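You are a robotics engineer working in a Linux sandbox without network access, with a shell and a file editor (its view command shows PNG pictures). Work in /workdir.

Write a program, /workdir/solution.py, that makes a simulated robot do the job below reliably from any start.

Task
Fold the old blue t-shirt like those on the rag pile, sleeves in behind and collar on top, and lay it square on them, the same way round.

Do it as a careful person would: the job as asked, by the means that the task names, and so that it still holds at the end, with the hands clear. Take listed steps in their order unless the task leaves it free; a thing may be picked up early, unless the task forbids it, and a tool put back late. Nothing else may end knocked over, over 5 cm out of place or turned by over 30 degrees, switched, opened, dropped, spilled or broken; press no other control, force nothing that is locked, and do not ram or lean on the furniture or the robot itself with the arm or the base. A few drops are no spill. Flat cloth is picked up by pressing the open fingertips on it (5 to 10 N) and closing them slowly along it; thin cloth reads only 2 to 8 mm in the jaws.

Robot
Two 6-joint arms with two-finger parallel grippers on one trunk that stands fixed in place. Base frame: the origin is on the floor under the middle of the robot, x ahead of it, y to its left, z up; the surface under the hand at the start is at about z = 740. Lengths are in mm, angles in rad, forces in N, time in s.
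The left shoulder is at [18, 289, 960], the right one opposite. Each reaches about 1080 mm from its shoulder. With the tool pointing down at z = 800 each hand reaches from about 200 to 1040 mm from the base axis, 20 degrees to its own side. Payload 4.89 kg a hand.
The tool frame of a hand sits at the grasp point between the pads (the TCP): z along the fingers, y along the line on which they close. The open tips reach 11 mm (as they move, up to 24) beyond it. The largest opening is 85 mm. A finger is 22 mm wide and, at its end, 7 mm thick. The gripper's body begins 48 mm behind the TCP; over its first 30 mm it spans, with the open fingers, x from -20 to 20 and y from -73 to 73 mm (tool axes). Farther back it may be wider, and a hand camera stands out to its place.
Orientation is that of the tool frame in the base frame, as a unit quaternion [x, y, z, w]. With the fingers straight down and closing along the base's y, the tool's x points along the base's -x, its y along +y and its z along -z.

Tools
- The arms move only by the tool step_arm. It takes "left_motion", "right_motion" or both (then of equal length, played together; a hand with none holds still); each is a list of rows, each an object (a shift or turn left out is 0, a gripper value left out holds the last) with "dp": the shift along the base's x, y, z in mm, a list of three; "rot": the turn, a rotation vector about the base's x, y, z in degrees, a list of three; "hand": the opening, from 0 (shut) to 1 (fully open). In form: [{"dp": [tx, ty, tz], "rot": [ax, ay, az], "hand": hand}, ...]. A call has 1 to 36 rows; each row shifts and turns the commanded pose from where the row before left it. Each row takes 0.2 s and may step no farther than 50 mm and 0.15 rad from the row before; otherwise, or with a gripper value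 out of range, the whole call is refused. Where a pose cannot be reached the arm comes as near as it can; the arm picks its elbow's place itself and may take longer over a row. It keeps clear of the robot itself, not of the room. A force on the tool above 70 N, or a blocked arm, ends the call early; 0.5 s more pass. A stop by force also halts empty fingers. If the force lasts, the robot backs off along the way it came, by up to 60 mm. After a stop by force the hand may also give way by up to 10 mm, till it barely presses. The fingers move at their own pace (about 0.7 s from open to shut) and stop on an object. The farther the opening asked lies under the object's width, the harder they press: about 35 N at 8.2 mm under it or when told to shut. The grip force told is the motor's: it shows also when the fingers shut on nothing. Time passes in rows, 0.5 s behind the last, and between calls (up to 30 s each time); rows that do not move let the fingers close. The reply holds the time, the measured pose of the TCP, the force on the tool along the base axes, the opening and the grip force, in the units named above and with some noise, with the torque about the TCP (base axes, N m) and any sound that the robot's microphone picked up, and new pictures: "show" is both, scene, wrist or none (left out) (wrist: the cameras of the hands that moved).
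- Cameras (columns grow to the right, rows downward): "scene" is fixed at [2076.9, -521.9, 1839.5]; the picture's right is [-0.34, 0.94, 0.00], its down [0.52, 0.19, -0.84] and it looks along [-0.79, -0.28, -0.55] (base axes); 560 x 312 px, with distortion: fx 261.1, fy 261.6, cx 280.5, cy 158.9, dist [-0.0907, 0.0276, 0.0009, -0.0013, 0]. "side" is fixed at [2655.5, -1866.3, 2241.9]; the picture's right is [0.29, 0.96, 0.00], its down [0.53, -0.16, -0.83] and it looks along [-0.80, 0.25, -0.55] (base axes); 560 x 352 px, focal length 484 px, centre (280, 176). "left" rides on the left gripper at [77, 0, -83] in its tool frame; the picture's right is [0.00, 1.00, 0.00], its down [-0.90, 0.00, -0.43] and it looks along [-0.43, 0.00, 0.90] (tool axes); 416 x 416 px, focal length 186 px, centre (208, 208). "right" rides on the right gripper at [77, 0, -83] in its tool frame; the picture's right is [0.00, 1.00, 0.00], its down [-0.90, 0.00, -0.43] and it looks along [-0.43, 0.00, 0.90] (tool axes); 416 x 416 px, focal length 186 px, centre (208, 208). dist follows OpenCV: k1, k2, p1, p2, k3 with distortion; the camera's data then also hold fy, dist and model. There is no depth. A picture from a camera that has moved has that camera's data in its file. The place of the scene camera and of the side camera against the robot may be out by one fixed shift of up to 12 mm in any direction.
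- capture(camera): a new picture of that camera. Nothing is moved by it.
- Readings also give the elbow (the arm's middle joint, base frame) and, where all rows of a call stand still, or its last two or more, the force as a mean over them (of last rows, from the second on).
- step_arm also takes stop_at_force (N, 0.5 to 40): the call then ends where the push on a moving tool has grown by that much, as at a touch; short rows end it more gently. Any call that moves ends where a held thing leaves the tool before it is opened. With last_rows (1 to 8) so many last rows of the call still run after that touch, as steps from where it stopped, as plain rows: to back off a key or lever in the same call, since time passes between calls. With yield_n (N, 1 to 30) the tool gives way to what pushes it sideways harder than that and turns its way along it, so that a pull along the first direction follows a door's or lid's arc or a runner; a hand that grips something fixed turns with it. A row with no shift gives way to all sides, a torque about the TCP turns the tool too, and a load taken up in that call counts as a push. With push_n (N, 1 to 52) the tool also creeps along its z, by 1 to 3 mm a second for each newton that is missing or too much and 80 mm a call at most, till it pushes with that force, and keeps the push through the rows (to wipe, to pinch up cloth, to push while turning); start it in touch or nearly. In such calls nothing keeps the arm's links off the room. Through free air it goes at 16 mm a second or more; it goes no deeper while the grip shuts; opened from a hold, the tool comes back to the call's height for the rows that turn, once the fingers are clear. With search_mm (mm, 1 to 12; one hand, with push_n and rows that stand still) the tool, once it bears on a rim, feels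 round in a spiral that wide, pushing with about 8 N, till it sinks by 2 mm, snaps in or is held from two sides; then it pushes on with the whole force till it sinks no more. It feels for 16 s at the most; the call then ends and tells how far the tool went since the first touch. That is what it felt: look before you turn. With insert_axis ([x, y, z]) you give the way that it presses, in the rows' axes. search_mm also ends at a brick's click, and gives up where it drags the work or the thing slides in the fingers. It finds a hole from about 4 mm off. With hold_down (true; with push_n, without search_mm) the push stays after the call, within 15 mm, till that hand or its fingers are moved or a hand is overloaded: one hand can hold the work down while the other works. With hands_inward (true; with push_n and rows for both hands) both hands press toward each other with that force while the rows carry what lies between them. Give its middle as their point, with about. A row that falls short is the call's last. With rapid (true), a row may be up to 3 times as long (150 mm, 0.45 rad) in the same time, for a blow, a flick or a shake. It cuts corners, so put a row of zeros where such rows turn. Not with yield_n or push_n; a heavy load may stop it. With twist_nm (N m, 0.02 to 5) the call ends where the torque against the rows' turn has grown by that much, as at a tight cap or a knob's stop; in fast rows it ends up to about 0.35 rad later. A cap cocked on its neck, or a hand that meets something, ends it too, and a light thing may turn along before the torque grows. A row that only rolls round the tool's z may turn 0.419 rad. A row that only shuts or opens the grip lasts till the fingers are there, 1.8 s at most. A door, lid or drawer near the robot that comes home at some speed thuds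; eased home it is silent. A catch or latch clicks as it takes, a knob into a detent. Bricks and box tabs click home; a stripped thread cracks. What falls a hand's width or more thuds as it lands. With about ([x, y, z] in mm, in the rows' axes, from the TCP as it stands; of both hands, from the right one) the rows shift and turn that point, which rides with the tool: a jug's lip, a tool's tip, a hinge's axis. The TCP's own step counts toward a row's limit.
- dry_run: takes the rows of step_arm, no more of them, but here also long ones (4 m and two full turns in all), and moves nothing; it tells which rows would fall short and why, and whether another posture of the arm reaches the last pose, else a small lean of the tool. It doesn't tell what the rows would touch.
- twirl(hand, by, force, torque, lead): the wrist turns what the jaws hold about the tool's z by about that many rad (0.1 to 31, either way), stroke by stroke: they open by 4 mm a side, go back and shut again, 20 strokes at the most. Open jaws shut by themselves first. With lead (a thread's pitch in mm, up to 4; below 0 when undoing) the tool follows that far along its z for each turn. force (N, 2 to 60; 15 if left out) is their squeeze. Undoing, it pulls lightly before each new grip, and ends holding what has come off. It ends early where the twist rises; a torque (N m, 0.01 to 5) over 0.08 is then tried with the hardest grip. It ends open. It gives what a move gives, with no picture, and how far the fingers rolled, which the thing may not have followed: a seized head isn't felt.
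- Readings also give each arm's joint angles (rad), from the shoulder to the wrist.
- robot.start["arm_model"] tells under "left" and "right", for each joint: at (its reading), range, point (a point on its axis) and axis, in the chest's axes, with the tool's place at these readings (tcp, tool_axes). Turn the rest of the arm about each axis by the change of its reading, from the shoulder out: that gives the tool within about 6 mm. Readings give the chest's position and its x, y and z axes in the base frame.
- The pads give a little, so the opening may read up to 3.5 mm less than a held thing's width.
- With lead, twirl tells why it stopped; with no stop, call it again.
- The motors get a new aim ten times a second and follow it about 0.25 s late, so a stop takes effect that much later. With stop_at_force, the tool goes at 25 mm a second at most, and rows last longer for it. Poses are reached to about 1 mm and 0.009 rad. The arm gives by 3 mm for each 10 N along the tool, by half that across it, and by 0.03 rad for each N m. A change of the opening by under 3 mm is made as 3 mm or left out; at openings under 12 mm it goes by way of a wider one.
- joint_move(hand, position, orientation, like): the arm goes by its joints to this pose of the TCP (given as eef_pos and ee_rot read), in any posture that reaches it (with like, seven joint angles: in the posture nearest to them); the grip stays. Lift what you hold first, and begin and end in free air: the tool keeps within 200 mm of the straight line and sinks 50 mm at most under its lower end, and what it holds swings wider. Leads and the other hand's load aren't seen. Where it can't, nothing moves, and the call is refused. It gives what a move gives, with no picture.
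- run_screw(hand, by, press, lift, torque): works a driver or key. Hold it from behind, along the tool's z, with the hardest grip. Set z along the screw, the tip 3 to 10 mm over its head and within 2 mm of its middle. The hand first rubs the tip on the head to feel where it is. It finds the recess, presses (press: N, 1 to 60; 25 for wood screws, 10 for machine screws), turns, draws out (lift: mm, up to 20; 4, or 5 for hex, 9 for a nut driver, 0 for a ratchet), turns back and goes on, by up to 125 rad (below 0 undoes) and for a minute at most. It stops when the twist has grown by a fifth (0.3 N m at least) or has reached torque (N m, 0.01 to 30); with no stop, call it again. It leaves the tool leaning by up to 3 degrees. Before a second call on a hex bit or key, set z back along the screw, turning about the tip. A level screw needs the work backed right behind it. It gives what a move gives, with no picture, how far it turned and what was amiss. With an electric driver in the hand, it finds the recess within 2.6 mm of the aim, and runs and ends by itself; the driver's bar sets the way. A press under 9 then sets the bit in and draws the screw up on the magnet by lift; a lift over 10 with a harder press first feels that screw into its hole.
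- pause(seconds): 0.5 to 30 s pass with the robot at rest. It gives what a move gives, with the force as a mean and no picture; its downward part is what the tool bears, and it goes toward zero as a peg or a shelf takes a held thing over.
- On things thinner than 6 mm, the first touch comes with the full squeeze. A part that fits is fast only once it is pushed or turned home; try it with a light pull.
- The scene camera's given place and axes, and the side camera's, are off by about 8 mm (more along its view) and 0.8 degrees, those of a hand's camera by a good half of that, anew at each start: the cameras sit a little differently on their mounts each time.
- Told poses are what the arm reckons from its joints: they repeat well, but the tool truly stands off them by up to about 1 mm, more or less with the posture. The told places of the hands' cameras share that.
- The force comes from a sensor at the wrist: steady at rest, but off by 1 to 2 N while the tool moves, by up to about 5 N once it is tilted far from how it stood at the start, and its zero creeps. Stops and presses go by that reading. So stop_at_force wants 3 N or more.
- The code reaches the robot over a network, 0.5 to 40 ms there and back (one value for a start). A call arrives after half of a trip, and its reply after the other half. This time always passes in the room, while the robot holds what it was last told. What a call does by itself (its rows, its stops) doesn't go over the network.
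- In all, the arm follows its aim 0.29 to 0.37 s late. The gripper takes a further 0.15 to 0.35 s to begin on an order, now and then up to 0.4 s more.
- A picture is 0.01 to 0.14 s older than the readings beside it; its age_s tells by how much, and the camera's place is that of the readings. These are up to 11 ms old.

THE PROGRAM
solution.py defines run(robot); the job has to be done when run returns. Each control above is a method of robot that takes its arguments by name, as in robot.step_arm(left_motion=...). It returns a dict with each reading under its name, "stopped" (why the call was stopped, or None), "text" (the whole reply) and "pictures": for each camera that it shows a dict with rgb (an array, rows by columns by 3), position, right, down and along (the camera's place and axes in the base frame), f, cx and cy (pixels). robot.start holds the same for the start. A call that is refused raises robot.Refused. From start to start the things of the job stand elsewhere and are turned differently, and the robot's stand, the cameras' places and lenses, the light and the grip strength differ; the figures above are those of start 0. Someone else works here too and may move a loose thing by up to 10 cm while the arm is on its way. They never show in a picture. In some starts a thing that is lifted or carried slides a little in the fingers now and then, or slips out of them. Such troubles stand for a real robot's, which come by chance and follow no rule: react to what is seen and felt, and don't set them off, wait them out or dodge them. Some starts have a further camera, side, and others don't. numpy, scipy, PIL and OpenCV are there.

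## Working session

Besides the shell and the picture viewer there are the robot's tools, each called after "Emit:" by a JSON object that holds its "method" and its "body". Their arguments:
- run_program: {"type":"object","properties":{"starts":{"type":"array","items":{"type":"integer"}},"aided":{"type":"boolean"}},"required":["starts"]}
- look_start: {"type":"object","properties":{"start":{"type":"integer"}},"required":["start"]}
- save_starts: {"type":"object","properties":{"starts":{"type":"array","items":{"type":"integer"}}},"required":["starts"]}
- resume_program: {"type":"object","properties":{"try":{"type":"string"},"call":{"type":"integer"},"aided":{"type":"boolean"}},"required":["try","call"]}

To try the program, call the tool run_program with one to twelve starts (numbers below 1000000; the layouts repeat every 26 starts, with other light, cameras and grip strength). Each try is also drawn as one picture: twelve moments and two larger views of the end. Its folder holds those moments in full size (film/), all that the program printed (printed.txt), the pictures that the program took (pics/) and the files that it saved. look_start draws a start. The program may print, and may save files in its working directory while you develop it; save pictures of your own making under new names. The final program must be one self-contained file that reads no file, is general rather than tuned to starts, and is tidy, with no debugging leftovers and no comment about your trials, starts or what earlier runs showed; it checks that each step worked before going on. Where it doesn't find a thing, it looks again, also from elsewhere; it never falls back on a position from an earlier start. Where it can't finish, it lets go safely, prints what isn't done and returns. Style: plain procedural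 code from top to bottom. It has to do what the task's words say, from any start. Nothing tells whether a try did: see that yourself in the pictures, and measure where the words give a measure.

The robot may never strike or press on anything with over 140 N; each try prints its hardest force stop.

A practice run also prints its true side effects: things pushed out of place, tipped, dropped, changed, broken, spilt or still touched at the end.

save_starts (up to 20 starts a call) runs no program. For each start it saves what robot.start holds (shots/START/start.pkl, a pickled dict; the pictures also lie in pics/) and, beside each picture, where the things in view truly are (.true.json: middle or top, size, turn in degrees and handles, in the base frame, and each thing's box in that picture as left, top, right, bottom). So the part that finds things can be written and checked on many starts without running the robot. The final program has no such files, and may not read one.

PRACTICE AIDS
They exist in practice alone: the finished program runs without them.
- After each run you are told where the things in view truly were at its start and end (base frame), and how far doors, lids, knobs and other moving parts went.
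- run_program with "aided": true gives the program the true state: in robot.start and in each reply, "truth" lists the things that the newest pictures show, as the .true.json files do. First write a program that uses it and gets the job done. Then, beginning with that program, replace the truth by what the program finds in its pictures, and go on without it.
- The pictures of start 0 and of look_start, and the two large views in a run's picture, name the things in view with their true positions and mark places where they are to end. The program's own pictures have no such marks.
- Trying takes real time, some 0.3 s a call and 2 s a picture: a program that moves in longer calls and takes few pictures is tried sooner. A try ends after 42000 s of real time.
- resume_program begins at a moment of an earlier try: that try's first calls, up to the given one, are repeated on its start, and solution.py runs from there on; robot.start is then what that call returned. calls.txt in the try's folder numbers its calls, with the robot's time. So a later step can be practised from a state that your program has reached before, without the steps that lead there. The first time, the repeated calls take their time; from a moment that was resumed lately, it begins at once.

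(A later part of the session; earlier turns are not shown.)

```bash
cd /workdir; mkdir -p dev; cat > dev/ov.py <<'E'
import pickle, json, numpy as np, cv2, glob, sys
def proj(c,P):
    d=P-np.array(c['position']); z=d@np.array(c['along']); x=d@np.array(c['right'])/z; y=d@np.array(c['down'])/z
    if 'dist' in c:
        k1,k2,p1,p2,k3=c['dist']; r=x*x+y*y; g=1+k1*r+k2*r*r+k3*r**3
        x,y=x*g+2*p1*x*y+p2*(r+2*x*x), y*g+p1*(r+2*y*y)+2*p2*x*y
    u=c['f']*x+c['cx']; v=c.get('fy',c['f'])*y+c['cy']
    u[z<10]=-1e3
    return u,v
def ortho(c,z,x0=150,x1=950,y0=-750,y1=750,res=2):
    X,Y=np.meshgrid(np.arange(x1,x0,-res),np.arange(y1,y0,-res),indexing='ij')
    u,v=proj(c,np.stack([X,Y,0*X+z],-1).astype(float))
    return cv2.remap(c['rgb'],u.astype('f4'),v.astype('f4'),cv2.INTER_LINEAR)
if __name__=='__main__':
    ims=[]
    for s in range(26):
        st=pickle.load(open(f'shots/{s}/start.pkl','rb'))
        T={}
        for f in glob.glob(f'shots/{s}/pics/*.true.json'):
            for t in json.load(open(f))['things']: T[t['name']]=t
        print(s,list(st['pictures']),st['left_eef_pos'],st['right_eef_pos'],st['chest position'])
        for n,t in T.items(): print('   ',{k:v for k,v in t.items() if k not in('box','tilt','corners')})
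        im=np.hstack([st['pictures']['right']['rgb'],st['pictures']['left']['rgb']]).copy()
        cv2.putText(im,str(s),(5,25),0,0.9,(255,255,0),2)
        ims.append(im)
    ims+= [ims[0]*0]*6
    for k in range(4):
        cv2.imwrite(f'dev/ov{k}.png',np.vstack([np.hstack(ims[8*k+2*i:8*k+2*i+2]) for i in range(4)])[...,::-1])
E
python3 dev/ov.py
```

```text
0 ['scene', 'right', 'left', 'side'] [546.8, 122.5, 1084.7] [626.6, -337.8, 998.0] [0.1, -0.1, 960.0]
    {'name': 'blue t-shirt', 'centre': [459.0, -32.0, 753.0], 'top_z': 791.0, 'own_corners': [[409.0, 99.0, 742.0], [415.0, -74.0, 741.0], [581.0, -168.0, 741.0], [494.0, 194.0, 742.0]], 'lies_open': 0.44, 'neck': [606.0, 17.0, 758.0]}
    {'name': 'folded white t-shirt', 'centre': [599.0, -401.0, 792.0], 'size': [215.0, 244.0, 21.0], 'yaw': -88.0, 'foot_top_z': [781.0, 802.0]}
    {'name': 'folded green t-shirt', 'centre': [606.0, -405.0, 771.0], 'size': [215.0, 244.0, 21.0], 'yaw': -87.0, 'foot_top_z': [759.0, 783.0]}
    {'name': 'folded grey t-shirt', 'centre': [609.0, -401.0, 750.0], 'size': [215.0, 244.0, 21.0], 'yaw': -90.0, 'foot_top_z': [738.0, 762.0]}
    {'name': 'cardboard sign', 'centre': [816.0, -435.0, 772.0], 'size': [160.0, 66.0, 65.0], 'yaw': -90.0, 'foot_top_z': [740.0, 805.0]}
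1 ['scene', 'right', 'left', 'side'] [652.7, 244.8, 1043.7] [508.6, -236.1, 1047.7] [-0.0, 0.2, 959.8]
    {'name': 'blue t-shirt', 'centre': [675.0, 16.0, 753.0], 'top_z': 791.0, 'own_corners': [[580.0, 119.0, 742.0], [649.0, -39.0, 741.0], [838.0, -65.0, 741.0], [622.0, 239.0, 742.0]], 'lies_open': 0.44, 'neck': [793.0, 116.0, 758.0]}
    {'name': 'folded white t-shirt', 'centre': [614.0, -366.0, 792.0], 'size': [215.0, 244.0, 21.0], 'yaw': -108.0, 'foot_top_z': [781.0, 802.0]}
    {'name': 'folded green t-shirt', 'centre': [614.0, -377.0, 771.0], 'size': [215.0, 244.0, 21.0], 'yaw': -107.0, 'foot_top_z': [759.0, 783.0]}
    {'name': 'folded grey t-shirt', 'centre': [621.0, -371.0, 750.0], 'size': [215.0, 244.0, 21.0], 'yaw': -109.0, 'foot_top_z': [738.0, 762.0]}
2 ['scene', 'right', 'left', 'side'] [594.9, 453.7, 1086.1] [554.9, -79.8, 1033.3] [-0.0, -0.1, 960.1]
    {'name': 'blue t-shirt', 'centre': [493.0, 92.0, 753.0], 'top_z': 791.0, 'own_corners': [[387.0, 183.0, 742.0], [475.0, 35.0, 741.0], [665.0, 32.0, 741.0], [414.0, 307.0, 742.0]], 'lies_open': 0.44, 'neck': [598.0, 205.0, 758.0]}
    {'name': 'folded white t-shirt', 'centre': [455.0, -304.0, 792.0], 'size': [215.0, 244.0, 21.0], 'yaw': -83.0, 'foot_top_z': [781.0, 802.0]}
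    {'name': 'folded green t-shirt', 'centre': [461.0, -305.0, 771.0], 'size': [215.0, 244.0, 21.0], 'yaw': -81.0, 'foot_top_z': [759.0, 783.0]}
    {'name': 'folded grey t-shirt', 'centre': [466.0, -299.0, 750.0], 'size': [215.0, 244.0, 21.0], 'yaw': -84.0, 'foot_top_z': [738.0, 762.0]}
    {'name': 'cardboard sign', 'centre': [766.0, -285.0, 772.0], 'size': [160.0, 66.0, 65.0], 'yaw': -90.0, 'foot_top_z': [740.0, 805.0]}
    {'name': 'knee pad', 'centre': [800.0, 605.0, 775.0], 'size': [155.0, 210.0, 70.0], 'yaw': -82.0, 'foot_top_z': [740.0, 810.0]}
3 ['scene', 'right', 'left', 'side'] [643.0, 266.7, 1015.7] [513.6, -224.3, 1081.6] [-0.0, -0.1, 960.0]
    {'name': 'blue t-shirt', 'centre': [493.0, -52.0, 753.0], 'top_z': 791.0, 'own_corners': [[459.0, 84.0, 742.0], [445.0, -88.0, 741.0], [597.0, -201.0, 741.0], [554.0, 169.0, 742.0]], 'lies_open': 0.44, 'neck': [645.0, -21.0, 758.0]}
    {'name': 'folded white t-shirt', 'centre': [530.0, -405.0, 792.0], 'size': [215.0, 244.0, 21.0], 'yaw': -94.0, 'foot_top_z': [781.0, 802.0]}
    {'name': 'folded green t-shirt', 'centre': [532.0, -414.0, 771.0], 'size': [215.0, 244.0, 21.0], 'yaw': -93.0, 'foot_top_z': [759.0, 783.0]}
    {'name': 'folded grey t-shirt', 'centre': [538.0, -410.0, 750.0], 'size': [215.0, 244.0, 21.0], 'yaw': -95.0, 'foot_top_z': [738.0, 762.0]}
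    {'name': 'knee pad', 'centre': [850.0, 505.0, 775.0], 'size': [155.0, 210.0, 70.0], 'yaw': -82.0, 'foot_top_z': [740.0, 810.0]}
4 ['scene', 'right', 'left', 'side'] [551.5, 98.4, 1056.8] [643.3, -378.7, 1076.0] [0.1, -0.1, 959.9]
    {'name': 'blue t-shirt', 'centre': [495.0, -35.0, 753.0], 'top_z': 791.0, 'own_corners': [[475.0, 104.0, 742.0], [444.0, -66.0, 741.0], [585.0, -193.0, 741.0], [578.0, 179.0, 742.0]], 'lies_open': 0.44, 'neck': [649.0, -19.0, 758.0]}
    {'name': 'folded white t-shirt', 'centre': [534.0, -420.0, 792.0], 'size': [215.0, 244.0, 21.0], 'yaw': -89.0, 'foot_top_z': [781.0, 802.0]}
    {'name': 'folded green t-shirt', 'centre': [539.0, -425.0, 771.0], 'size': [215.0, 244.0, 21.0], 'yaw': -88.0, 'foot_top_z': [759.0, 783.0]}
    {'name': 'folded grey t-shirt', 'centre': [541.0, -421.0, 750.0], 'size': [215.0, 244.0, 21.0], 'yaw': -91.0, 'foot_top_z': [738.0, 762.0]}
    {'name': 'cardboard sign', 'centre': [815.0, -435.0, 772.0], 'size': [160.0, 66.0, 65.0], 'yaw': -90.0, 'foot_top_z': [740.0, 805.0]}
5 ['scene', 'right', 'left', 'side'] [529.7, 182.5, 999.5] [590.9, -357.4, 1026.9] [-0.2, -0.1, 960.0]
    {'name': 'blue t-shirt', 'centre': [541.0, -32.0, 753.0], 'top_z': 791.0, 'own_corners': [[465.0, 86.0, 742.0], [506.0, -82.0, 741.0], [687.0, -139.0, 741.0], [527.0, 197.0, 742.0]], 'lies_open': 0.44, 'neck': [674.0, 46.0, 758.0]}
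    {'name': 'folded white t-shirt', 'centre': [538.0, -470.0, 792.0], 'size': [215.0, 244.0, 21.0], 'yaw': -64.0, 'foot_top_z': [781.0, 802.0]}
    {'name': 'folded green t-shirt', 'centre': [544.0, -476.0, 771.0], 'size': [215.0, 244.0, 21.0], 'yaw': -63.0, 'foot_top_z': [759.0, 783.0]}
    {'name': 'folded grey t-shirt', 'centre': [547.0, -468.0, 750.0], 'size': [215.0, 244.0, 21.0], 'yaw': -66.0, 'foot_top_z': [738.0, 762.0]}
    {'name': 'cardboard sign', 'centre': [816.0, -435.0, 772.0], 'size': [160.0, 66.0, 65.0], 'yaw': -90.0, 'foot_top_z': [740.0, 805.0]}
6 ['scene', 'right', 'left', 'side'] [603.3, 151.9, 1001.5] [596.6, -333.1, 1030.4] [-0.2, -0.2, 959.8]
    {'name': 'blue t-shirt', 'centre': [577.0, -84.0, 753.0], 'top_z': 791.0, 'own_corners': [[488.0, 25.0, 742.0], [549.0, -137.0, 741.0], [735.0, -174.0, 741.0], [538.0, 142.0, 742.0]], 'lies_open': 0.44, 'neck': [701.0, 9.0, 758.0]}
    {'name': 'folded white t-shirt', 'centre': [649.0, -359.0, 792.0], 'size': [215.0, 244.0, 21.0], 'yaw': -96.0, 'foot_top_z': [781.0, 802.0]}
    {'name': 'folded green t-shirt', 'centre': [650.0, -370.0, 771.0], 'size': [215.0, 244.0, 21.0], 'yaw': -95.0, 'foot_top_z': [759.0, 783.0]}
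    {'name': 'folded grey t-shirt', 'centre': [656.0, -367.0, 750.0], 'size': [215.0, 244.0, 21.0], 'yaw': -98.0, 'foot_top_z': [738.0, 762.0]}
    {'name': 'cardboard sign', 'centre': [866.0, -435.0, 772.0], 'size': [160.0, 66.0, 65.0], 'yaw': -90.0, 'foot_top_z': [740.0, 805.0]}
7 ['scene', 'right', 'left', 'side'] [565.4, 193.3, 1046.9] [644.2, -362.9, 1078.7] [-0.1, -0.2, 960.0]
    {'name': 'blue t-shirt', 'centre': [639.0, -31.0, 753.0], 'top_z': 791.0, 'own_corners': [[576.0, 94.0, 742.0], [600.0, -77.0, 741.0], [774.0, -153.0, 741.0], [649.0, 198.0, 742.0]], 'lies_open': 0.44, 'neck': [780.0, 33.0, 758.0]}
    {'name': 'folded white t-shirt', 'centre': [636.0, -308.0, 792.0], 'size': [215.0, 244.0, 21.0], 'yaw': -80.0, 'foot_top_z': [781.0, 802.0]}
    {'name': 'folded green t-shirt', 'centre': [642.0, -308.0, 771.0], 'size': [215.0, 244.0, 21.0], 'yaw': -78.0, 'foot_top_z': [759.0, 783.0]}
    {'name': 'folded grey t-shirt', 'centre': [647.0, -301.0, 750.0], 'size': [215.0, 244.0, 21.0], 'yaw': -81.0, 'foot_top_z': [738.0, 762.0]}
    {'name': 'cardboard sign', 'centre': [966.0, -385.0, 772.0], 'size': [160.0, 66.0, 65.0], 'yaw': -90.0, 'foot_top_z': [740.0, 805.0]}
8 ['scene', 'right', 'left', 'side'] [659.1, 421.5, 1072.0] [545.6, -130.1, 1001.8] [0.0, -0.0, 960.1]
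    {'name': 'blue t-shirt', 'centre': [581.0, 114.0, 753.0], 'top_z': 791.0, 'own_corners': [[569.0, 254.0, 742.0], [528.0, 86.0, 741.0], [661.0, -49.0, 741.0], [676.0, 323.0, 742.0]], 'lies_open': 0.44, 'neck': [736.0, 121.0, 758.0]}
    {'name': 'folded white t-shirt', 'centre': [628.0, -234.0, 792.0], 'size': [215.0, 244.0, 21.0], 'yaw': -117.0, 'foot_top_z': [781.0, 802.0]}
    {'name': 'folded green t-shirt', 'centre': [627.0, -238.0, 771.0], 'size': [215.0, 244.0, 21.0], 'yaw': -115.0, 'foot_top_z': [759.0, 783.0]}
    {'name': 'folded grey t-shirt', 'centre': [634.0, -234.0, 750.0], 'size': [215.0, 244.0, 21.0], 'yaw': -118.0, 'foot_top_z': [738.0, 762.0]}
    {'name': 'cardboard sign', 'centre': [865.0, -285.0, 772.0], 'size': [160.0, 66.0, 65.0], 'yaw': -90.0, 'foot_top_z': [740.0, 805.0]}
    {'name': 'knee pad', 'centre': [900.0, 605.0, 775.0], 'size': [155.0, 210.0, 70.0], 'yaw': -82.0, 'foot_top_z': [740.0, 810.0]}
9 ['scene', 'right', 'left', 'side'] [700.7, 288.1, 1020.3] [623.1, -375.3, 1024.0] [-0.1, 0.1, 960.0]
    {'name': 'blue t-shirt', 'centre': [573.0, -92.0, 753.0], 'top_z': 791.0, 'own_corners': [[512.0, 35.0, 742.0], [533.0, -136.0, 741.0], [705.0, -216.0, 741.0], [588.0, 137.0, 742.0]], 'lies_open': 0.44, 'neck': [715.0, -31.0, 758.0]}
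    {'name': 'folded white t-shirt', 'centre': [689.0, -432.0, 792.0], 'size': [215.0, 244.0, 21.0], 'yaw': -65.0, 'foot_top_z': [781.0, 802.0]}
    {'name': 'folded green t-shirt', 'centre': [695.0, -437.0, 771.0], 'size': [215.0, 244.0, 21.0], 'yaw': -64.0, 'foot_top_z': [759.0, 783.0]}
    {'name': 'folded grey t-shirt', 'centre': [698.0, -429.0, 750.0], 'size': [215.0, 244.0, 21.0], 'yaw': -66.0, 'foot_top_z': [738.0, 762.0]}
    {'name': 'cardboard sign', 'centre': [916.0, -435.0, 772.0], 'size': [160.0, 66.0, 65.0], 'yaw': -90.0, 'foot_top_z': [740.0, 805.0]}
    {'name': 'knee pad', 'centre': [950.0, 455.0, 775.0], 'size': [155.0, 210.0, 70.0], 'yaw': -82.0, 'foot_top_z': [740.0, 810.0]}
10 ['scene', 'right', 'left', 'side'] [602.0, 162.6, 1086.9] [616.0, -372.9, 1075.8] [0.0, -0.0, 960.0]
    {'name': 'blue t-shirt', 'centre': [518.0, 7.0, 753.0], 'top_z': 791.0, 'own_corners': [[439.0, 123.0, 742.0], [485.0, -44.0, 741.0], [667.0, -97.0, 741.0], [499.0, 235.0, 742.0]], 'lies_open': 0.44, 'neck': [649.0, 88.0, 758.0]}
    {'name': 'folded white t-shirt', 'centre': [504.0, -361.0, 792.0], 'size': [215.0, 244.0, 21.0], 'yaw': -75.0, 'foot_top_z': [781.0, 802.0]}
    {'name': 'folded green t-shirt', 'centre': [511.0, -361.0, 771.0], 'size': [215.0, 244.0, 21.0], 'yaw': -74.0, 'foot_top_z': [759.0, 783.0]}
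    {'name': 'folded grey t-shirt', 'centre': [515.0, -354.0, 750.0], 'size': [215.0, 244.0, 21.0], 'yaw': -77.0, 'foot_top_z': [738.0, 762.0]}
    {'name': 'cardboard sign', 'centre': [816.0, -435.0, 772.0], 'size': [160.0, 66.0, 65.0], 'yaw': -90.0, 'foot_top_z': [740.0, 805.0]}
11 ['scene', 'right', 'left', 'side'] [627.1, 202.0, 1000.2] [674.3, -421.3, 1027.2] [-0.1, 0.0, 959.9]
    {'name': 'blue t-shirt', 'centre': [654.0, -103.0, 753.0], 'top_z': 791.0, 'own_corners': [[608.0, 30.0, 742.0], [609.0, -143.0, 741.0], [772.0, -241.0, 741.0], [694.0, 123.0, 742.0]], 'lies_open': 0.44, 'neck': [802.0, -57.0, 758.0]}
    {'name': 'folded white t-shirt', 'centre': [651.0, -440.0, 792.0], 'size': [215.0, 244.0, 21.0], 'yaw': -71.0, 'foot_top_z': [781.0, 802.0]}
    {'name': 'folded green t-shirt', 'centre': [657.0, -443.0, 771.0], 'size': [215.0, 244.0, 21.0], 'yaw': -70.0, 'foot_top_z': [759.0, 783.0]}
    {'name': 'folded grey t-shirt', 'centre': [660.0, -433.0, 750.0], 'size': [215.0, 244.0, 21.0], 'yaw': -73.0, 'foot_top_z': [738.0, 762.0]}
    {'name': 'cardboard sign', 'centre': [916.0, -435.0, 772.0], 'size': [160.0, 66.0, 65.0], 'yaw': -90.0, 'foot_top_z': [740.0, 805.0]}
12 ['scene', 'right', 'left', 'side'] [519.2, 210.4, 1079.6] [534.1, -168.7, 1021.0] [0.2, 0.1, 960.0]
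    {'name': 'blue t-shirt', 'centre': [576.0, 69.0, 753.0], 'top_z': 791.0, 'own_corners': [[512.0, 193.0, 742.0], [538.0, 23.0, 741.0], [712.0, -52.0, 741.0], [584.0, 298.0, 742.0]], 'lies_open': 0.44, 'neck': [716.0, 134.0, 758.0]}
    {'name': 'folded white t-shirt', 'centre': [600.0, -328.0, 792.0], 'size': [215.0, 244.0, 21.0], 'yaw': -90.0, 'foot_top_z': [781.0, 802.0]}
    {'name': 'folded green t-shirt', 'centre': [605.0, -334.0, 771.0], 'size': [215.0, 244.0, 21.0], 'yaw': -88.0, 'foot_top_z': [759.0, 783.0]}
    {'name': 'folded grey t-shirt', 'centre': [608.0, -329.0, 750.0], 'size': [215.0, 244.0, 21.0], 'yaw': -91.0, 'foot_top_z': [738.0, 762.0]}
    {'name': 'cardboard sign', 'centre': [866.0, -335.0, 772.0], 'size': [160.0, 66.0, 65.0], 'yaw': -90.0, 'foot_top_z': [740.0, 805.0]}
13 ['scene', 'right', 'left', 'side'] [654.8, 285.6, 1086.0] [582.8, -329.2, 998.6] [-0.1, -0.0, 960.0]
    {'name': 'blue t-shirt', 'centre': [530.0, -19.0, 753.0], 'top_z': 791.0, 'own_corners': [[434.0, 83.0, 742.0], [506.0, -74.0, 741.0], [695.0, -97.0, 741.0], [474.0, 203.0, 742.0]], 'lies_open': 0.44, 'neck': [647.0, 83.0, 758.0]}
    {'name': 'folded white t-shirt', 'centre': [508.0, -431.0, 792.0], 'size': [215.0, 244.0, 21.0], 'yaw': -72.0, 'foot_top_z': [781.0, 802.0]}
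    {'name': 'folded green t-shirt', 'centre': [514.0, -434.0, 771.0], 'size': [215.0, 244.0, 21.0], 'yaw': -71.0, 'foot_top_z': [759.0, 783.0]}
    {'name': 'folded grey t-shirt', 'centre': [518.0, -424.0, 750.0], 'size': [215.0, 244.0, 21.0], 'yaw': -74.0, 'foot_top_z': [738.0, 762.0]}
    {'name': 'cardboard sign', 'centre': [816.0, -385.0, 772.0], 'size': [160.0, 66.0, 65.0], 'yaw': -90.0, 'foot_top_z': [740.0, 805.0]}
    {'name': 'knee pad', 'centre': [850.0, 505.0, 775.0], 'size': [155.0, 210.0, 70.0], 'yaw': -82.0, 'foot_top_z': [740.0, 810.0]}
14 ['scene', 'right', 'left', 'side'] [556.7, 250.6, 1068.4] [558.4, -250.8, 1031.3] [0.1, 0.0, 960.0]
    {'name': 'blue t-shirt', 'centre': [537.0, 28.0, 753.0], 'top_z': 791.0, 'own_corners': [[463.0, 147.0, 742.0], [502.0, -21.0, 741.0], [683.0, -81.0, 741.0], [526.0, 257.0, 742.0]], 'lies_open': 0.44, 'neck': [671.0, 105.0, 758.0]}
    {'name': 'folded white t-shirt', 'centre': [459.0, -425.0, 792.0], 'size': [215.0, 244.0, 21.0], 'yaw': -81.0, 'foot_top_z': [781.0, 802.0]}
    {'name': 'folded green t-shirt', 'centre': [466.0, -425.0, 771.0], 'size': [215.0, 244.0, 21.0], 'yaw': -80.0, 'foot_top_z': [759.0, 783.0]}
    {'name': 'folded grey t-shirt', 'centre': [471.0, -418.0, 750.0], 'size': [215.0, 244.0, 21.0], 'yaw': -83.0, 'foot_top_z': [738.0, 762.0]}
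    {'name': 'cardboard sign', 'centre': [816.0, -385.0, 772.0], 'size': [160.0, 66.0, 65.0], 'yaw': -90.0, 'foot_top_z': [740.0, 805.0]}
15 ['scene', 'right', 'left', 'side'] [649.8, 262.2, 1008.6] [680.7, -346.4, 1073.9] [-0.1, 0.2, 960.1]
    {'name': 'blue t-shirt', 'centre': [531.0, -31.0, 753.0], 'top_z': 791.0, 'own_corners': [[491.0, 104.0, 742.0], [484.0, -69.0, 741.0], [642.0, -175.0, 741.0], [582.0, 193.0, 742.0]], 'lies_open': 0.44, 'neck': [681.0, 7.0, 758.0]}
    {'name': 'folded white t-shirt', 'centre': [603.0, -465.0, 792.0], 'size': [215.0, 244.0, 21.0], 'yaw': -95.0, 'foot_top_z': [781.0, 802.0]}
    {'name': 'folded green t-shirt', 'centre': [605.0, -475.0, 771.0], 'size': [215.0, 244.0, 21.0], 'yaw': -94.0, 'foot_top_z': [759.0, 783.0]}
    {'name': 'folded grey t-shirt', 'centre': [611.0, -471.0, 750.0], 'size': [215.0, 244.0, 21.0], 'yaw': -96.0, 'foot_top_z': [738.0, 762.0]}
    {'name': 'cardboard sign', 'centre': [865.0, -435.0, 772.0], 'size': [160.0, 66.0, 65.0], 'yaw': -90.0, 'foot_top_z': [740.0, 805.0]}
    {'name': 'knee pad', 'centre': [900.0, 455.0, 775.0], 'size': [155.0, 210.0, 70.0], 'yaw': -82.0, 'foot_top_z': [740.0, 810.0]}
16 ['scene', 'right', 'left', 'side'] [545.6, 129.0, 1045.8] [724.5, -346.4, 1011.6] [0.1, -0.0, 960.2]
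    {'name': 'blue t-shirt', 'centre': [451.0, -20.0, 753.0], 'top_z': 791.0, 'own_corners': [[396.0, 109.0, 742.0], [409.0, -63.0, 741.0], [577.0, -151.0, 741.0], [477.0, 208.0, 742.0]], 'lies_open': 0.44, 'neck': [596.0, 34.0, 758.0]}
    {'name': 'cardboard sign', 'centre': [816.0, -435.0, 772.0], 'size': [160.0, 66.0, 65.0], 'yaw': -90.0, 'foot_top_z': [740.0, 805.0]}
    {'name': 'folded white t-shirt', 'centre': [495.0, -410.0, 792.0], 'size': [215.0, 244.0, 21.0], 'yaw': -102.0, 'foot_top_z': [781.0, 802.0]}
    {'name': 'folded green t-shirt', 'centre': [495.0, -426.0, 771.0], 'size': [215.0, 244.0, 21.0], 'yaw': -101.0, 'foot_top_z': [759.0, 783.0]}
    {'name': 'folded grey t-shirt', 'centre': [502.0, -420.0, 750.0], 'size': [215.0, 244.0, 21.0], 'yaw': -103.0, 'foot_top_z': [738.0, 762.0]}
    {'name': 'penetrating oil can', 'centre': [1120.0, -200.0, 1041.0], 'size': [66.0, 66.0, 162.0], 'yaw': 90.0, 'foot_top_z': [960.0, 1121.0]}
    {'name': 'lid', 'centre': [1120.0, -200.0, 1113.0], 'size': [66.0, 66.0, 46.0], 'yaw': 90.0, 'foot_top_z': [1090.0, 1136.0]}
17 ['scene', 'right', 'left', 'side'] [571.6, 241.9, 1086.2] [603.9, -195.7, 1033.8] [0.0, 0.0, 959.9]
    {'name': 'blue t-shirt', 'centre': [536.0, 6.0, 753.0], 'top_z': 791.0, 'own_corners': [[531.0, 146.0, 742.0], [481.0, -19.0, 741.0], [607.0, -161.0, 741.0], [642.0, 209.0, 742.0]], 'lies_open': 0.44, 'neck': [691.0, 5.0, 758.0]}
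    {'name': 'folded white t-shirt', 'centre': [616.0, -338.0, 792.0], 'size': [215.0, 244.0, 21.0], 'yaw': -110.0, 'foot_top_z': [781.0, 802.0]}
    {'name': 'folded green t-shirt', 'centre': [616.0, -347.0, 771.0], 'size': [215.0, 244.0, 21.0], 'yaw': -109.0, 'foot_top_z': [759.0, 783.0]}
    {'name': 'folded grey t-shirt', 'centre': [623.0, -341.0, 750.0], 'size': [215.0, 244.0, 21.0], 'yaw': -112.0, 'foot_top_z': [738.0, 762.0]}
    {'name': 'cardboard sign', 'centre': [865.0, -335.0, 772.0], 'size': [160.0, 66.0, 65.0], 'yaw': -90.0, 'foot_top_z': [740.0, 805.0]}
18 ['scene', 'right', 'left', 'side'] [601.7, 373.7, 1087.8] [617.0, -190.6, 1061.4] [-0.1, 0.0, 960.1]
    {'name': 'blue t-shirt', 'centre': [689.0, 72.0, 753.0], 'top_z': 791.0, 'own_corners': [[584.0, 165.0, 742.0], [670.0, 15.0, 741.0], [860.0, 8.0, 741.0], [615.0, 289.0, 742.0]], 'lies_open': 0.44, 'neck': [797.0, 183.0, 758.0]}
    {'name': 'folded white t-shirt', 'centre': [684.0, -291.0, 792.0], 'size': [215.0, 244.0, 21.0], 'yaw': -74.0, 'foot_top_z': [781.0, 802.0]}
    {'name': 'folded green t-shirt', 'centre': [691.0, -292.0, 771.0], 'size': [215.0, 244.0, 21.0], 'yaw': -73.0, 'foot_top_z': [759.0, 783.0]}
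    {'name': 'folded grey t-shirt', 'centre': [695.0, -283.0, 750.0], 'size': [215.0, 244.0, 21.0], 'yaw': -75.0, 'foot_top_z': [738.0, 762.0]}
19 ['scene', 'right', 'left', 'side'] [552.7, 269.9, 990.1] [619.1, -245.3, 1074.1] [0.0, -0.0, 960.1]
    {'name': 'blue t-shirt', 'centre': [597.0, -30.0, 753.0], 'top_z': 791.0, 'own_corners': [[536.0, 96.0, 742.0], [557.0, -75.0, 741.0], [730.0, -154.0, 741.0], [611.0, 199.0, 742.0]], 'lies_open': 0.44, 'neck': [739.0, 32.0, 758.0]}
    {'name': 'folded white t-shirt', 'centre': [584.0, -423.0, 792.0], 'size': [215.0, 244.0, 21.0], 'yaw': -104.0, 'foot_top_z': [781.0, 802.0]}
    {'name': 'folded green t-shirt', 'centre': [584.0, -438.0, 771.0], 'size': [215.0, 244.0, 21.0], 'yaw': -102.0, 'foot_top_z': [759.0, 783.0]}
    {'name': 'folded grey t-shirt', 'centre': [591.0, -431.0, 750.0], 'size': [215.0, 244.0, 21.0], 'yaw': -105.0, 'foot_top_z': [738.0, 762.0]}
    {'name': 'cardboard sign', 'centre': [916.0, -385.0, 772.0], 'size': [160.0, 66.0, 65.0], 'yaw': -90.0, 'foot_top_z': [740.0, 805.0]}
20 ['scene', 'right', 'left', 'side'] [543.6, 140.6, 1025.4] [577.7, -313.4, 1015.4] [-0.1, 0.1, 960.0]
    {'name': 'blue t-shirt', 'centre': [652.0, -83.0, 753.0], 'top_z': 792.0, 'own_corners': [[575.0, 34.0, 742.0], [618.0, -133.0, 741.0], [800.0, -189.0, 741.0], [636.0, 146.0, 742.0]], 'lies_open': 0.44, 'neck': [785.0, -3.0, 758.0]}
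    {'name': 'folded white t-shirt', 'centre': [620.0, -331.0, 792.0], 'size': [215.0, 244.0, 21.0], 'yaw': -95.0, 'foot_top_z': [781.0, 802.0]}
    {'name': 'folded green t-shirt', 'centre': [621.0, -340.0, 771.0], 'size': [215.0, 244.0, 21.0], 'yaw': -93.0, 'foot_top_z': [759.0, 783.0]}
    {'name': 'folded grey t-shirt', 'centre': [627.0, -336.0, 750.0], 'size': [215.0, 244.0, 21.0], 'yaw': -96.0, 'foot_top_z': [738.0, 762.0]}
21 ['scene', 'right', 'left', 'side'] [667.5, 247.0, 1006.5] [588.1, -293.5, 1057.2] [-0.1, 0.0, 959.9]
    {'name': 'blue t-shirt', 'centre': [507.0, -5.0, 753.0], 'top_z': 791.0, 'own_corners': [[473.0, 131.0, 742.0], [459.0, -41.0, 741.0], [613.0, -153.0, 741.0], [567.0, 217.0, 742.0]], 'lies_open': 0.44, 'neck': [659.0, 28.0, 758.0]}
    {'name': 'folded white t-shirt', 'centre': [576.0, -355.0, 792.0], 'size': [215.0, 244.0, 21.0], 'yaw': -66.0, 'foot_top_z': [781.0, 802.0]}
    {'name': 'folded green t-shirt', 'centre': [582.0, -361.0, 771.0], 'size': [215.0, 244.0, 21.0], 'yaw': -65.0, 'foot_top_z': [759.0, 783.0]}
    {'name': 'folded grey t-shirt', 'centre': [584.0, -353.0, 750.0], 'size': [215.0, 244.0, 21.0], 'yaw': -67.0, 'foot_top_z': [738.0, 762.0]}
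    {'name': 'knee pad', 'centre': [850.0, 455.0, 775.0], 'size': [155.0, 210.0, 70.0], 'yaw': -82.0, 'foot_top_z': [740.0, 810.0]}
    {'name': 'cardboard sign', 'centre': [816.0, -435.0, 772.0], 'size': [160.0, 66.0, 65.0], 'yaw': -90.0, 'foot_top_z': [740.0, 805.0]}
22 ['scene', 'right', 'left', 'side'] [624.7, 303.2, 1019.3] [544.6, -133.7, 1011.3] [-0.1, -0.0, 959.9]
    {'name': 'blue t-shirt', 'centre': [475.0, 55.0, 753.0], 'top_z': 791.0, 'own_corners': [[398.0, 173.0, 742.0], [441.0, 5.0, 741.0], [622.0, -52.0, 741.0], [461.0, 283.0, 742.0]], 'lies_open': 0.44, 'neck': [608.0, 133.0, 758.0]}
    {'name': 'folded white t-shirt', 'centre': [560.0, -294.0, 792.0], 'size': [215.0, 244.0, 21.0], 'yaw': -98.0, 'foot_top_z': [781.0, 802.0]}
    {'name': 'folded green t-shirt', 'centre': [562.0, -306.0, 771.0], 'size': [215.0, 244.0, 21.0], 'yaw': -96.0, 'foot_top_z': [759.0, 783.0]}
    {'name': 'folded grey t-shirt', 'centre': [568.0, -303.0, 750.0], 'size': [215.0, 244.0, 21.0], 'yaw': -99.0, 'foot_top_z': [738.0, 762.0]}
    {'name': 'cardboard sign', 'centre': [816.0, -335.0, 772.0], 'size': [160.0, 66.0, 65.0], 'yaw': -90.0, 'foot_top_z': [740.0, 805.0]}
    {'name': 'knee pad', 'centre': [850.0, 555.0, 775.0], 'size': [155.0, 210.0, 70.0], 'yaw': -82.0, 'foot_top_z': [740.0, 810.0]}
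23 ['scene', 'right', 'left', 'side'] [594.4, 199.3, 1057.4] [542.8, -297.5, 1055.8] [-0.0, 0.1, 960.2]
    {'name': 'blue t-shirt', 'centre': [589.0, 14.0, 753.0], 'top_z': 791.0, 'own_corners': [[487.0, 111.0, 742.0], [567.0, -42.0, 741.0], [757.0, -56.0, 741.0], [522.0, 233.0, 742.0]], 'lies_open': 0.44, 'neck': [700.0, 121.0, 758.0]}
    {'name': 'folded white t-shirt', 'centre': [644.0, -357.0, 792.0], 'size': [215.0, 244.0, 21.0], 'yaw': -88.0, 'foot_top_z': [781.0, 802.0]}
    {'name': 'folded green t-shirt', 'centre': [651.0, -361.0, 771.0], 'size': [215.0, 244.0, 21.0], 'yaw': -87.0, 'foot_top_z': [759.0, 783.0]}
    {'name': 'folded grey t-shirt', 'centre': [653.0, -357.0, 750.0], 'size': [215.0, 244.0, 21.0], 'yaw': -90.0, 'foot_top_z': [738.0, 762.0]}
    {'name': 'cardboard sign', 'centre': [866.0, -385.0, 772.0], 'size': [160.0, 66.0, 65.0], 'yaw': -90.0, 'foot_top_z': [740.0, 805.0]}
24 ['scene', 'right', 'left', 'side'] [632.8, 137.3, 1035.8] [665.6, -428.7, 1053.8] [-0.0, 0.0, 960.0]
    {'name': 'blue t-shirt', 'centre': [532.0, -103.0, 753.0], 'top_z': 791.0, 'own_corners': [[506.0, 35.0, 742.0], [481.0, -136.0, 741.0], [627.0, -258.0, 741.0], [606.0, 114.0, 742.0]], 'lies_open': 0.44, 'neck': [685.0, -82.0, 758.0]}
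    {'name': 'folded white t-shirt', 'centre': [490.0, -416.0, 792.0], 'size': [215.0, 244.0, 21.0], 'yaw': -98.0, 'foot_top_z': [781.0, 802.0]}
    {'name': 'cardboard sign', 'centre': [815.0, -435.0, 772.0], 'size': [160.0, 66.0, 65.0], 'yaw': -90.0, 'foot_top_z': [740.0, 805.0]}
    {'name': 'folded green t-shirt', 'centre': [491.0, -428.0, 771.0], 'size': [215.0, 244.0, 21.0], 'yaw': -97.0, 'foot_top_z': [759.0, 783.0]}
    {'name': 'folded grey t-shirt', 'centre': [498.0, -425.0, 750.0], 'size': [215.0, 244.0, 21.0], 'yaw': -99.0, 'foot_top_z': [738.0, 762.0]}
25 ['scene', 'right', 'left', 'side'] [639.0, 258.4, 1079.2] [683.6, -343.9, 986.5] [0.1, -0.0, 959.9]
    {'name': 'blue t-shirt', 'centre': [576.0, -35.0, 753.0], 'top_z': 791.0, 'own_corners': [[505.0, 86.0, 742.0], [540.0, -83.0, 741.0], [718.0, -148.0, 741.0], [571.0, 194.0, 742.0]], 'lies_open': 0.44, 'neck': [712.0, 38.0, 758.0]}
    {'name': 'folded white t-shirt', 'centre': [554.0, -395.0, 792.0], 'size': [215.0, 244.0, 21.0], 'yaw': -95.0, 'foot_top_z': [781.0, 802.0]}
    {'name': 'folded green t-shirt', 'centre': [556.0, -405.0, 771.0], 'size': [215.0, 244.0, 21.0], 'yaw': -94.0, 'foot_top_z': [759.0, 783.0]}
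    {'name': 'folded grey t-shirt', 'centre': [562.0, -401.0, 750.0], 'size': [215.0, 244.0, 21.0], 'yaw': -96.0, 'foot_top_z': [738.0, 762.0]}
    {'name': 'cardboard sign', 'centre': [866.0, -385.0, 772.0], 'size': [160.0, 66.0, 65.0], 'yaw': -90.0, 'foot_top_z': [740.0, 805.0]}
```

View /workdir/dev/ov0.png

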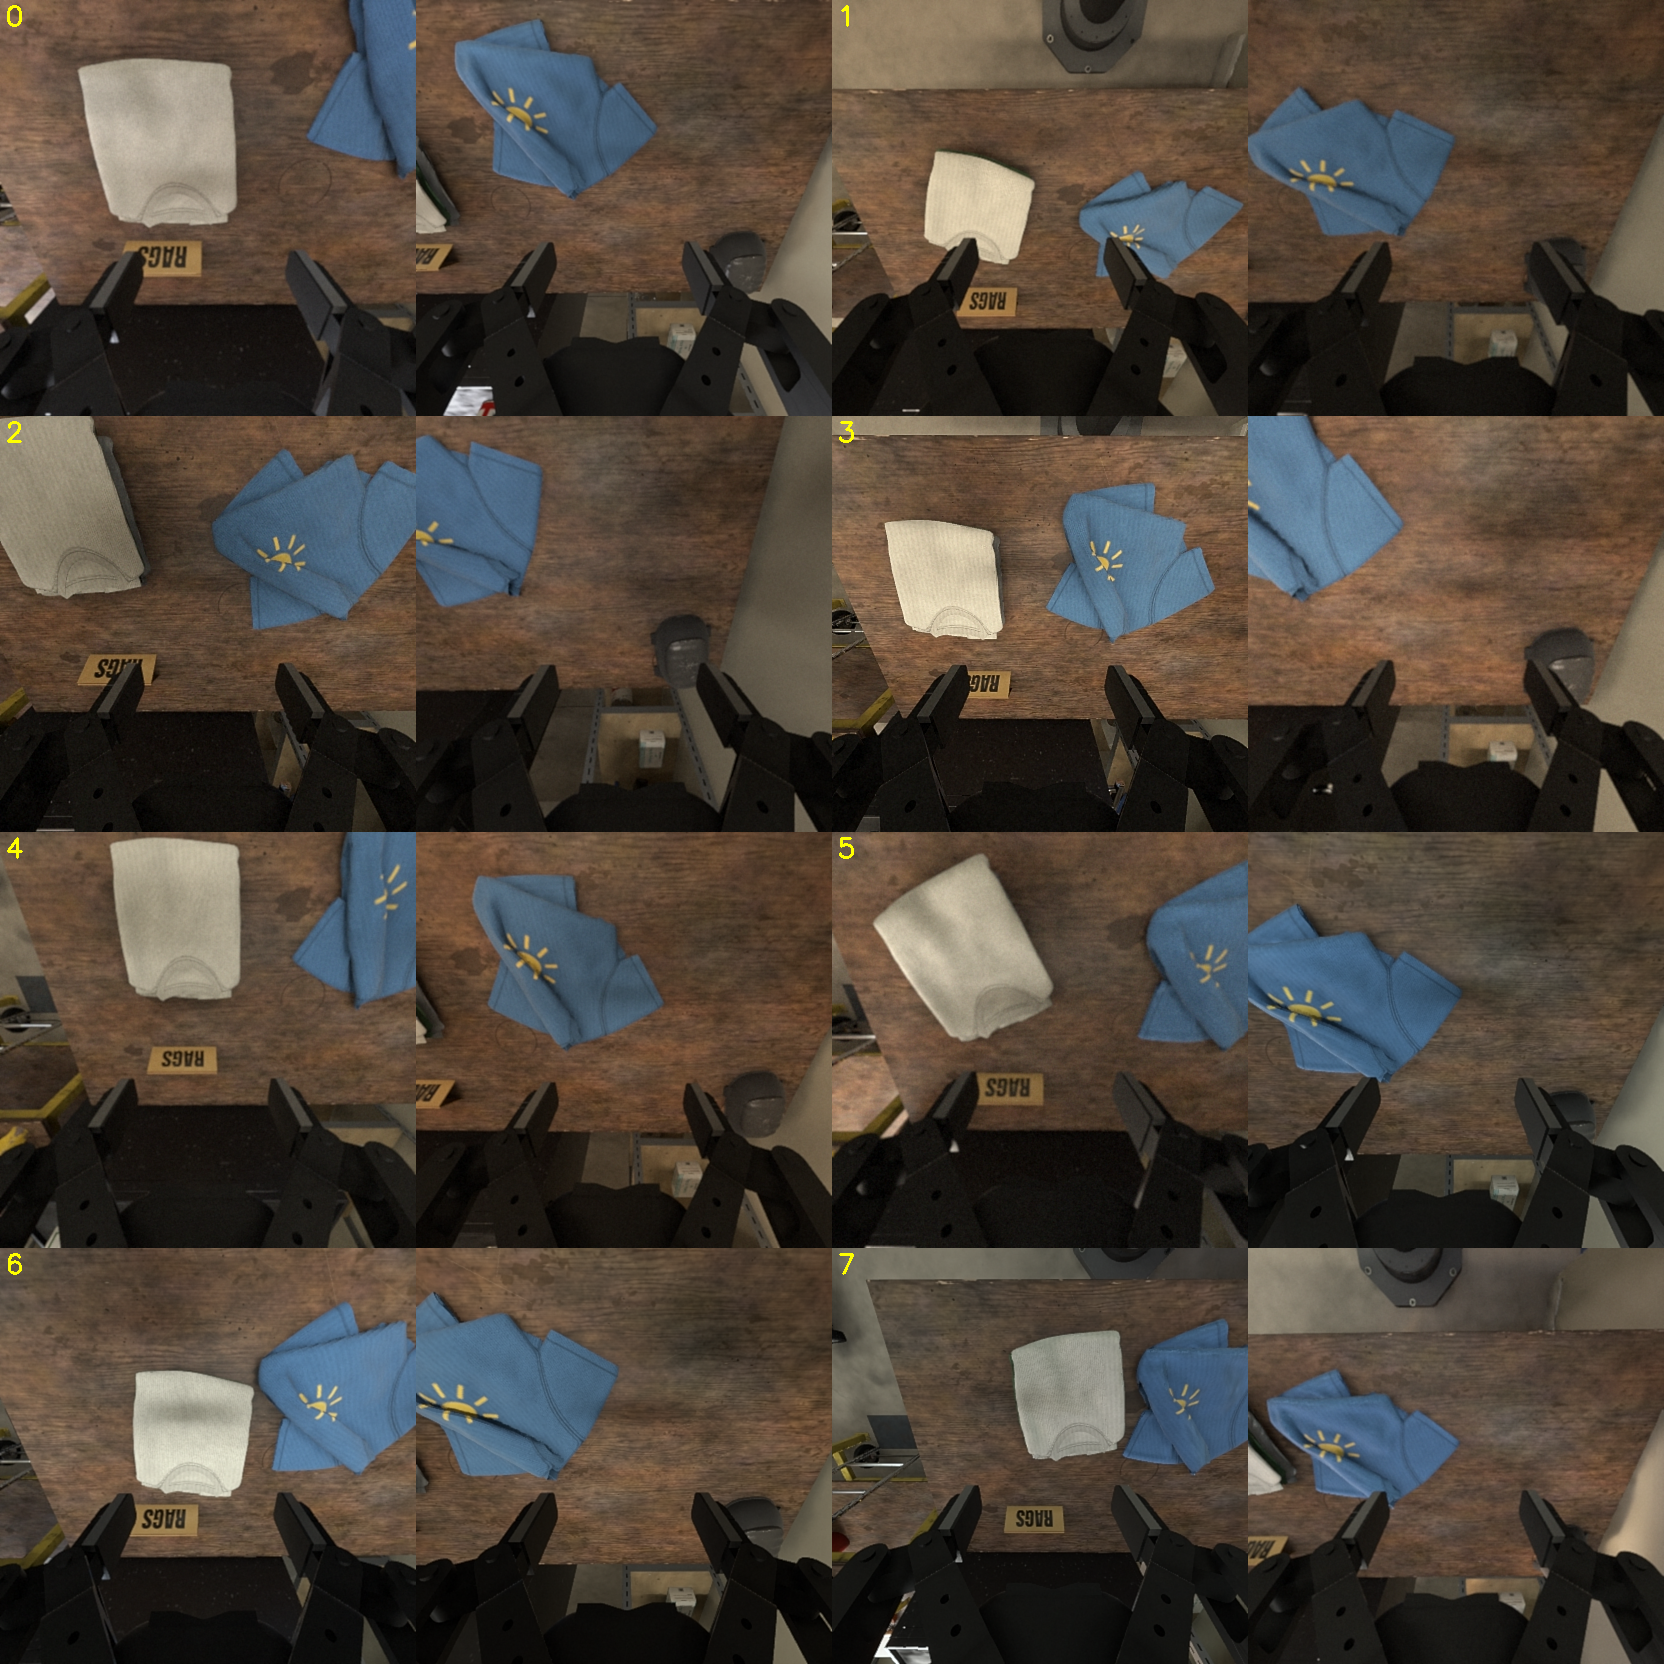

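```bash
cd /workdir; cat > dev/base.py <<'E'
import pickle, time
import numpy as np, cv2
from scipy.spatial.transform import Rotation as Rot, Slerp

S = {}
def keep(r):
    S.update({k: v for k, v in r.items() if k != 'pictures'})
    return r
def pos(h): return np.array(S[h + '_eef_pos'], float)
def rot(h): return Rot.from_quat(S[h + '_ee_rot'])
DOWN = Rot.from_quat([0, 1, 0, 0])
def ori(yaw=0, pitch=0, roll=0):
    return Rot.from_euler('z', yaw, degrees=True) * Rot.from_euler('y', pitch, degrees=True) * Rot.from_euler('x', roll, degrees=True) * DOWN
def go(robot, step=45, hand=None, **kw):
    T = {h: kw.pop(h) for h in ('left', 'right') if h in kw}
    n = 1
    D = {}
    for h, (p, R) in T.items():
        dp = np.array(p, float) - pos(h); dr = (R * rot(h).inv()).as_rotvec()
        D[h] = dp, dr
        n = max(n, int(np.ceil(np.linalg.norm(dp) / step)), int(np.ceil(np.linalg.norm(dr) / 0.14)))
    k = 0
    while k < n:
        m = min(36, n - k); k += m
        a = {}
        for h, (dp, dr) in D.items():
            row = {'dp': (dp / n).tolist(), 'rot': np.degrees(dr / n).tolist()}
            if hand is not None: row['hand'] = hand
            a[h + '_motion'] = [row] * m
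        r = keep(robot.step_arm(**a, **kw))
    return r
N = [0]
def snap(robot, cam, name):
    r = robot.capture(camera=cam)
    pickle.dump(r, open(f'{name}.pkl', 'wb'))
    return r
E
cat dev/base.py > solution.py; cat >> solution.py <<'E'
def run(robot):
    keep(robot.start)
    t=time.time()
    r=go(robot,left=([560,0,1100],ori(0,25)),right=([680,-420,1050],ori(0,25)))
    print(r['text'],time.time()-t)
    r=snap(robot,'left','a');print(r.keys(), r['text']);snap(robot,'right','b')
    r=go(robot,left=([560,0,900],ori(0,25)),right=([680,-400,900],ori(0,25)))
    print(r['text'],time.time()-t)
    snap(robot,'left','c');snap(robot,'right','d')
    r=go(robot,left=([700,0,850],ori(0,60)),right=([760,-400,900],ori(0,55)))
    print(r['text'],time.time()-t)
    snap(robot,'left','e');snap(robot,'right','f')
    r=go(robot,left=([360,0,850],ori(0,0)),right=([420,-400,850],ori(0,-10)))
    print(r['text'],time.time()-t)
    snap(robot,'left','g');snap(robot,'right','h')
E
```

```text
(no output)
```

Emit:
{"method": "run_program", "body": {"starts": [0], "aided": true}}

```text
start 0: the program ran to its end; ended at 10 s after 12 calls; force stops 0; side effects: none; picture: runs/003_start0/film.png
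truly, at the start (base frame, mm): blue t-shirt middle [459.0, -32.0, 753.0], its own corners (two of the hem, then the upper outer ends) [[409.0, 99.0, 742.0], [415.0, -74.0, 741.0], [581.0, -168.0, 741.0], [494.0, 194.0, 742.0]], the middle of its top edge [606.0, 17.0, 758.0], 44% lying open; folded white t-shirt middle [599.0, -401.0, 792.0], turned -88.0 degrees; folded green t-shirt middle [606.0, -405.0, 771.0], turned -87.0 degrees; folded grey t-shirt middle [609.0, -401.0, 750.0], turned -90.0 degrees; cardboard sign middle [816.0, -435.0, 772.0], turned -90.0 degrees
truly, at the end (base frame, mm): blue t-shirt middle [459.0, -32.0, 753.0], its own corners (two of the hem, then the upper outer ends) [[409.0, 99.0, 742.0], [415.0, -74.0, 741.0], [581.0, -168.0, 741.0], [494.0, 194.0, 742.0]], the middle of its top edge [606.0, 17.0, 758.0], 44% lying open; folded white t-shirt middle [599.0, -401.0, 792.0], turned -88.0 degrees; folded green t-shirt middle [606.0, -405.0, 771.0], turned -87.0 degrees; folded grey t-shirt middle [609.0, -401.0, 750.0], turned -90.0 degrees; cardboard sign middle [816.0, -435.0, 772.0], turned -90.0 degrees
1
left_grip_force: 0.1
left_joint angles: [0.426, 0.665, 0.0, 1.262, 1.529, 1.396, 0.389]
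left_elbow: [296.1, 305.1, 1294.0]
right_eef_pos: [679.5, -401.8, 899.7]
right_ee_rot: [0.0, 0.976, 0.0, -0.217]
right_force: [-1.1, -0.4, 0.0]
right_torque: [0.08, -0.13, -0.01]
right_finger_gap: 85.1
right_grip_force: 0.0
right_joint angles: [-0.161, 0.637, 0.0, 1.3, 1.506, 1.639, -0.147]
right_elbow: [310.9, -453.9, 1301.8]
left joints allow a turn about the tool's z of: [3.316, -2.618]
right joints allow a turn about the tool's z of: [3.142, -2.793]
chest position: [0.1, -0.1, 960.0]
chest axes: [[1.0, 0.0, 0.0], [0.0, 1.0, 0.0], [0.0, 0.0, 1.0]] 9.964028120040894
clock: 6.5
left_eef_pos: [655.5, -0.4, 865.6]
left_ee_rot: [0.0, 0.911, 0.0, -0.412]
left_force: [-0.4, -0.1, -1.0]
left_torque: [0.03, 0.13, 0.04]
left_finger_gap: 85.1
left_grip_force: 0.1
left_joint angles: [0.344, 1.372, 0.0, 0.058, 0.613, 1.314, 0.234]
left_elbow: [450.0, 273.2, 1043.9]
left hand out of reach, approached as far as the arm can: row 4 (row 4: joint 3 at its end (1 is at the shoulder); short by 18.0 mm and 0.07 rad)
right_eef_pos: [744.1, -399.7, 899.6]
right_ee_rot: [-0.001, 0.911, -0.002, -0.412]
right_force: [-0.6, -1.3, 0.0]
right_torque: [0.18, -0.02, -0.13]
right_finger_gap: 85.1
right_grip_force: 0.0
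right_joint angles: [-0.131, 1.213, 0.0, 0.293, 0.661, 1.674, -0.086]
right_elbow: [455.8, -464.9, 1108.9]
left joints allow a turn about the tool's z of: [3.142, -2.793]
right joints allow a turn about the tool's z of: [3.142, -2.967]
chest position: [0.2, -0.1, 960.0]
chest axes: [[1.0, 0.0001, -0.0001], [-0.0001, 1.0, 0.0], [0.0001, 0.0, 1.0]] 13.81863808631897
clock: 9.9
left_eef_pos: [360.5, 0.1, 849.6]
left_ee_rot: [-0.002, 1.0, 0.0, -0.003]
left_force: [-0.2, 0.1, 0.1]
left_torque: [0.0, -0.03, 0.01]
left_finger_gap: 85.1
left_grip_force: 0.0
left_joint angles: [0.684, 0.288, 0.0, 2.063, 2.347, 1.567, 0.688]
left_elbow: [148.9, 338.2, 1367.9]
right_eef_pos: [419.9, -399.5, 850.0]
right_ee_rot: [0.001, 0.996, 0.003, 0.085]
right_force: [0.1, 1.1, 1.1]
right_torque: [-0.16, 0.03, -0.01]
right_finger_gap: 85.1
right_grip_force: 0.0
right_joint angles: [-0.372, -0.117, 0.0, 2.597, 2.639, 1.504, -0.367]
right_elbow: [15.8, -394.9, 1382.0]
left joints allow a turn about the tool's z of: [3.665, -2.269]
right joints allow a turn about the tool's z of: [3.316, -2.618]
chest position: [0.1, -0.1, 960.0]
chest axes: [[1.0, 0.0, 0.0], [0.0, 1.0, 0.0], [0.0, 0.0, 1.0]] 21.08079719543457
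```

```bash
cd /workdir; ls -R runs | head -70; cat runs/003_start0/calls.txt; head -40 runs/003_start0/printed.txt
```

```text
runs:
003_start0

runs/003_start0:
a.pkl
b.pkl
c.pkl
calls.txt
d.pkl
e.pkl
f.pkl
film
film.png
g.pkl
h.pkl
pics
printed.txt
solution.py

runs/003_start0/film:
00_0s.png
01_0s.png
02_0s.png
03_7s.png
04_7s.png
05_7s.png
06_7s.png
07_7s.png
08_7s.png
09_10s.png
10_10s.png
11_10s.png

runs/003_start0/pics:
000_left.json
000_left.png
000_right.json
000_right.png
000_scene.json
000_scene.png
000_side.json
000_side.png
002_left.json
002_left.png
003_right.json
003_right.png
005_left.json
005_left.png
006_right.json
006_right.png
009_left.json
009_left.png
010_right.json
010_right.png
012_left.json
012_left.png
013_right.json
013_right.png
1 2.3 s step_arm
2 2.3 s capture
3 2.3 s capture
4 4.8 s step_arm
5 4.8 s capture
6 4.8 s capture
7 6.5 s step_arm
8 6.5 s capture
9 6.5 s capture
10 9.9 s step_arm
11 9.9 s capture
12 10.0 s capture
clock: 2.3
left_eef_pos: [559.3, 0.8, 1101.0]
left_ee_rot: [0.001, 0.977, -0.001, -0.216]
left_force: [-0.1, -0.5, -0.7]
left_torque: [0.06, 0.04, 0.0]
left_finger_gap: 85.1
left_grip_force: 0.0
left_joint angles: [0.426, 0.597, 0.0, 0.85, 1.049, 1.396, 0.387]
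left_elbow: [274.8, 314.9, 1311.0]
right_eef_pos: [680.1, -418.7, 1050.8]
right_ee_rot: [-0.001, 0.976, 0.0, -0.217]
right_force: [-0.7, -0.8, 0.0]
right_torque: [0.14, -0.08, -0.04]
right_finger_gap: 85.1
right_grip_force: 0.1
right_joint angles: [-0.185, 0.564, 0.0, 1.026, 1.159, 1.649, -0.169]
right_elbow: [284.1, -455.2, 1319.1]
left joints allow a turn about the tool's z of: [3.316, -2.618]
right joints allow a turn about the tool's z of: [3.142, -2.793]
chest position: [0.1, -0.1, 960.0]
chest axes: [[1.0, 0.0, 0.0], [0.0, 1.0, 0.0], [0.0, 0.0, 1.0]] 4.1920082569122314
dict_keys(['stopped', 'text', 'taken', 'truth', 'pictures']) taken
clock: 4.8
left_eef_pos: [559.9, -0.6, 898.8]
left_ee_rot: [0.001, 0.977, 0.0, -0.216]
left_force: [-0.3, -0.3, -0.8]
left_torque: [0.06, 0.02, 0.01]
left_finger_gap: 85.1
left_grip_force: 0.1
left_joint angles: [0.426, 0.665, 0.0, 1.262, 1.529, 1.396, 0.389]
left_elbow: [296.1, 305.1, 1294.0]
right_eef_pos: [679.5, -401.8, 899.7]
right_ee_rot: [0.0, 0.976, 0.0, -0.217]
right_force: [-1.1, -0.4, 0.0]
right_torque: [0.08, -0.13, -0.01]
right_finger_gap: 85.1
right_grip_force: 0.0
right_joint angles: [-0.161, 0.637, 0.0, 1.3, 1.506, 1.639, -0.147]
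right_elbow: [310.9, -453.9, 1301.8]
left joints allow a turn about the tool's z of: [3.316, -2.618]
```

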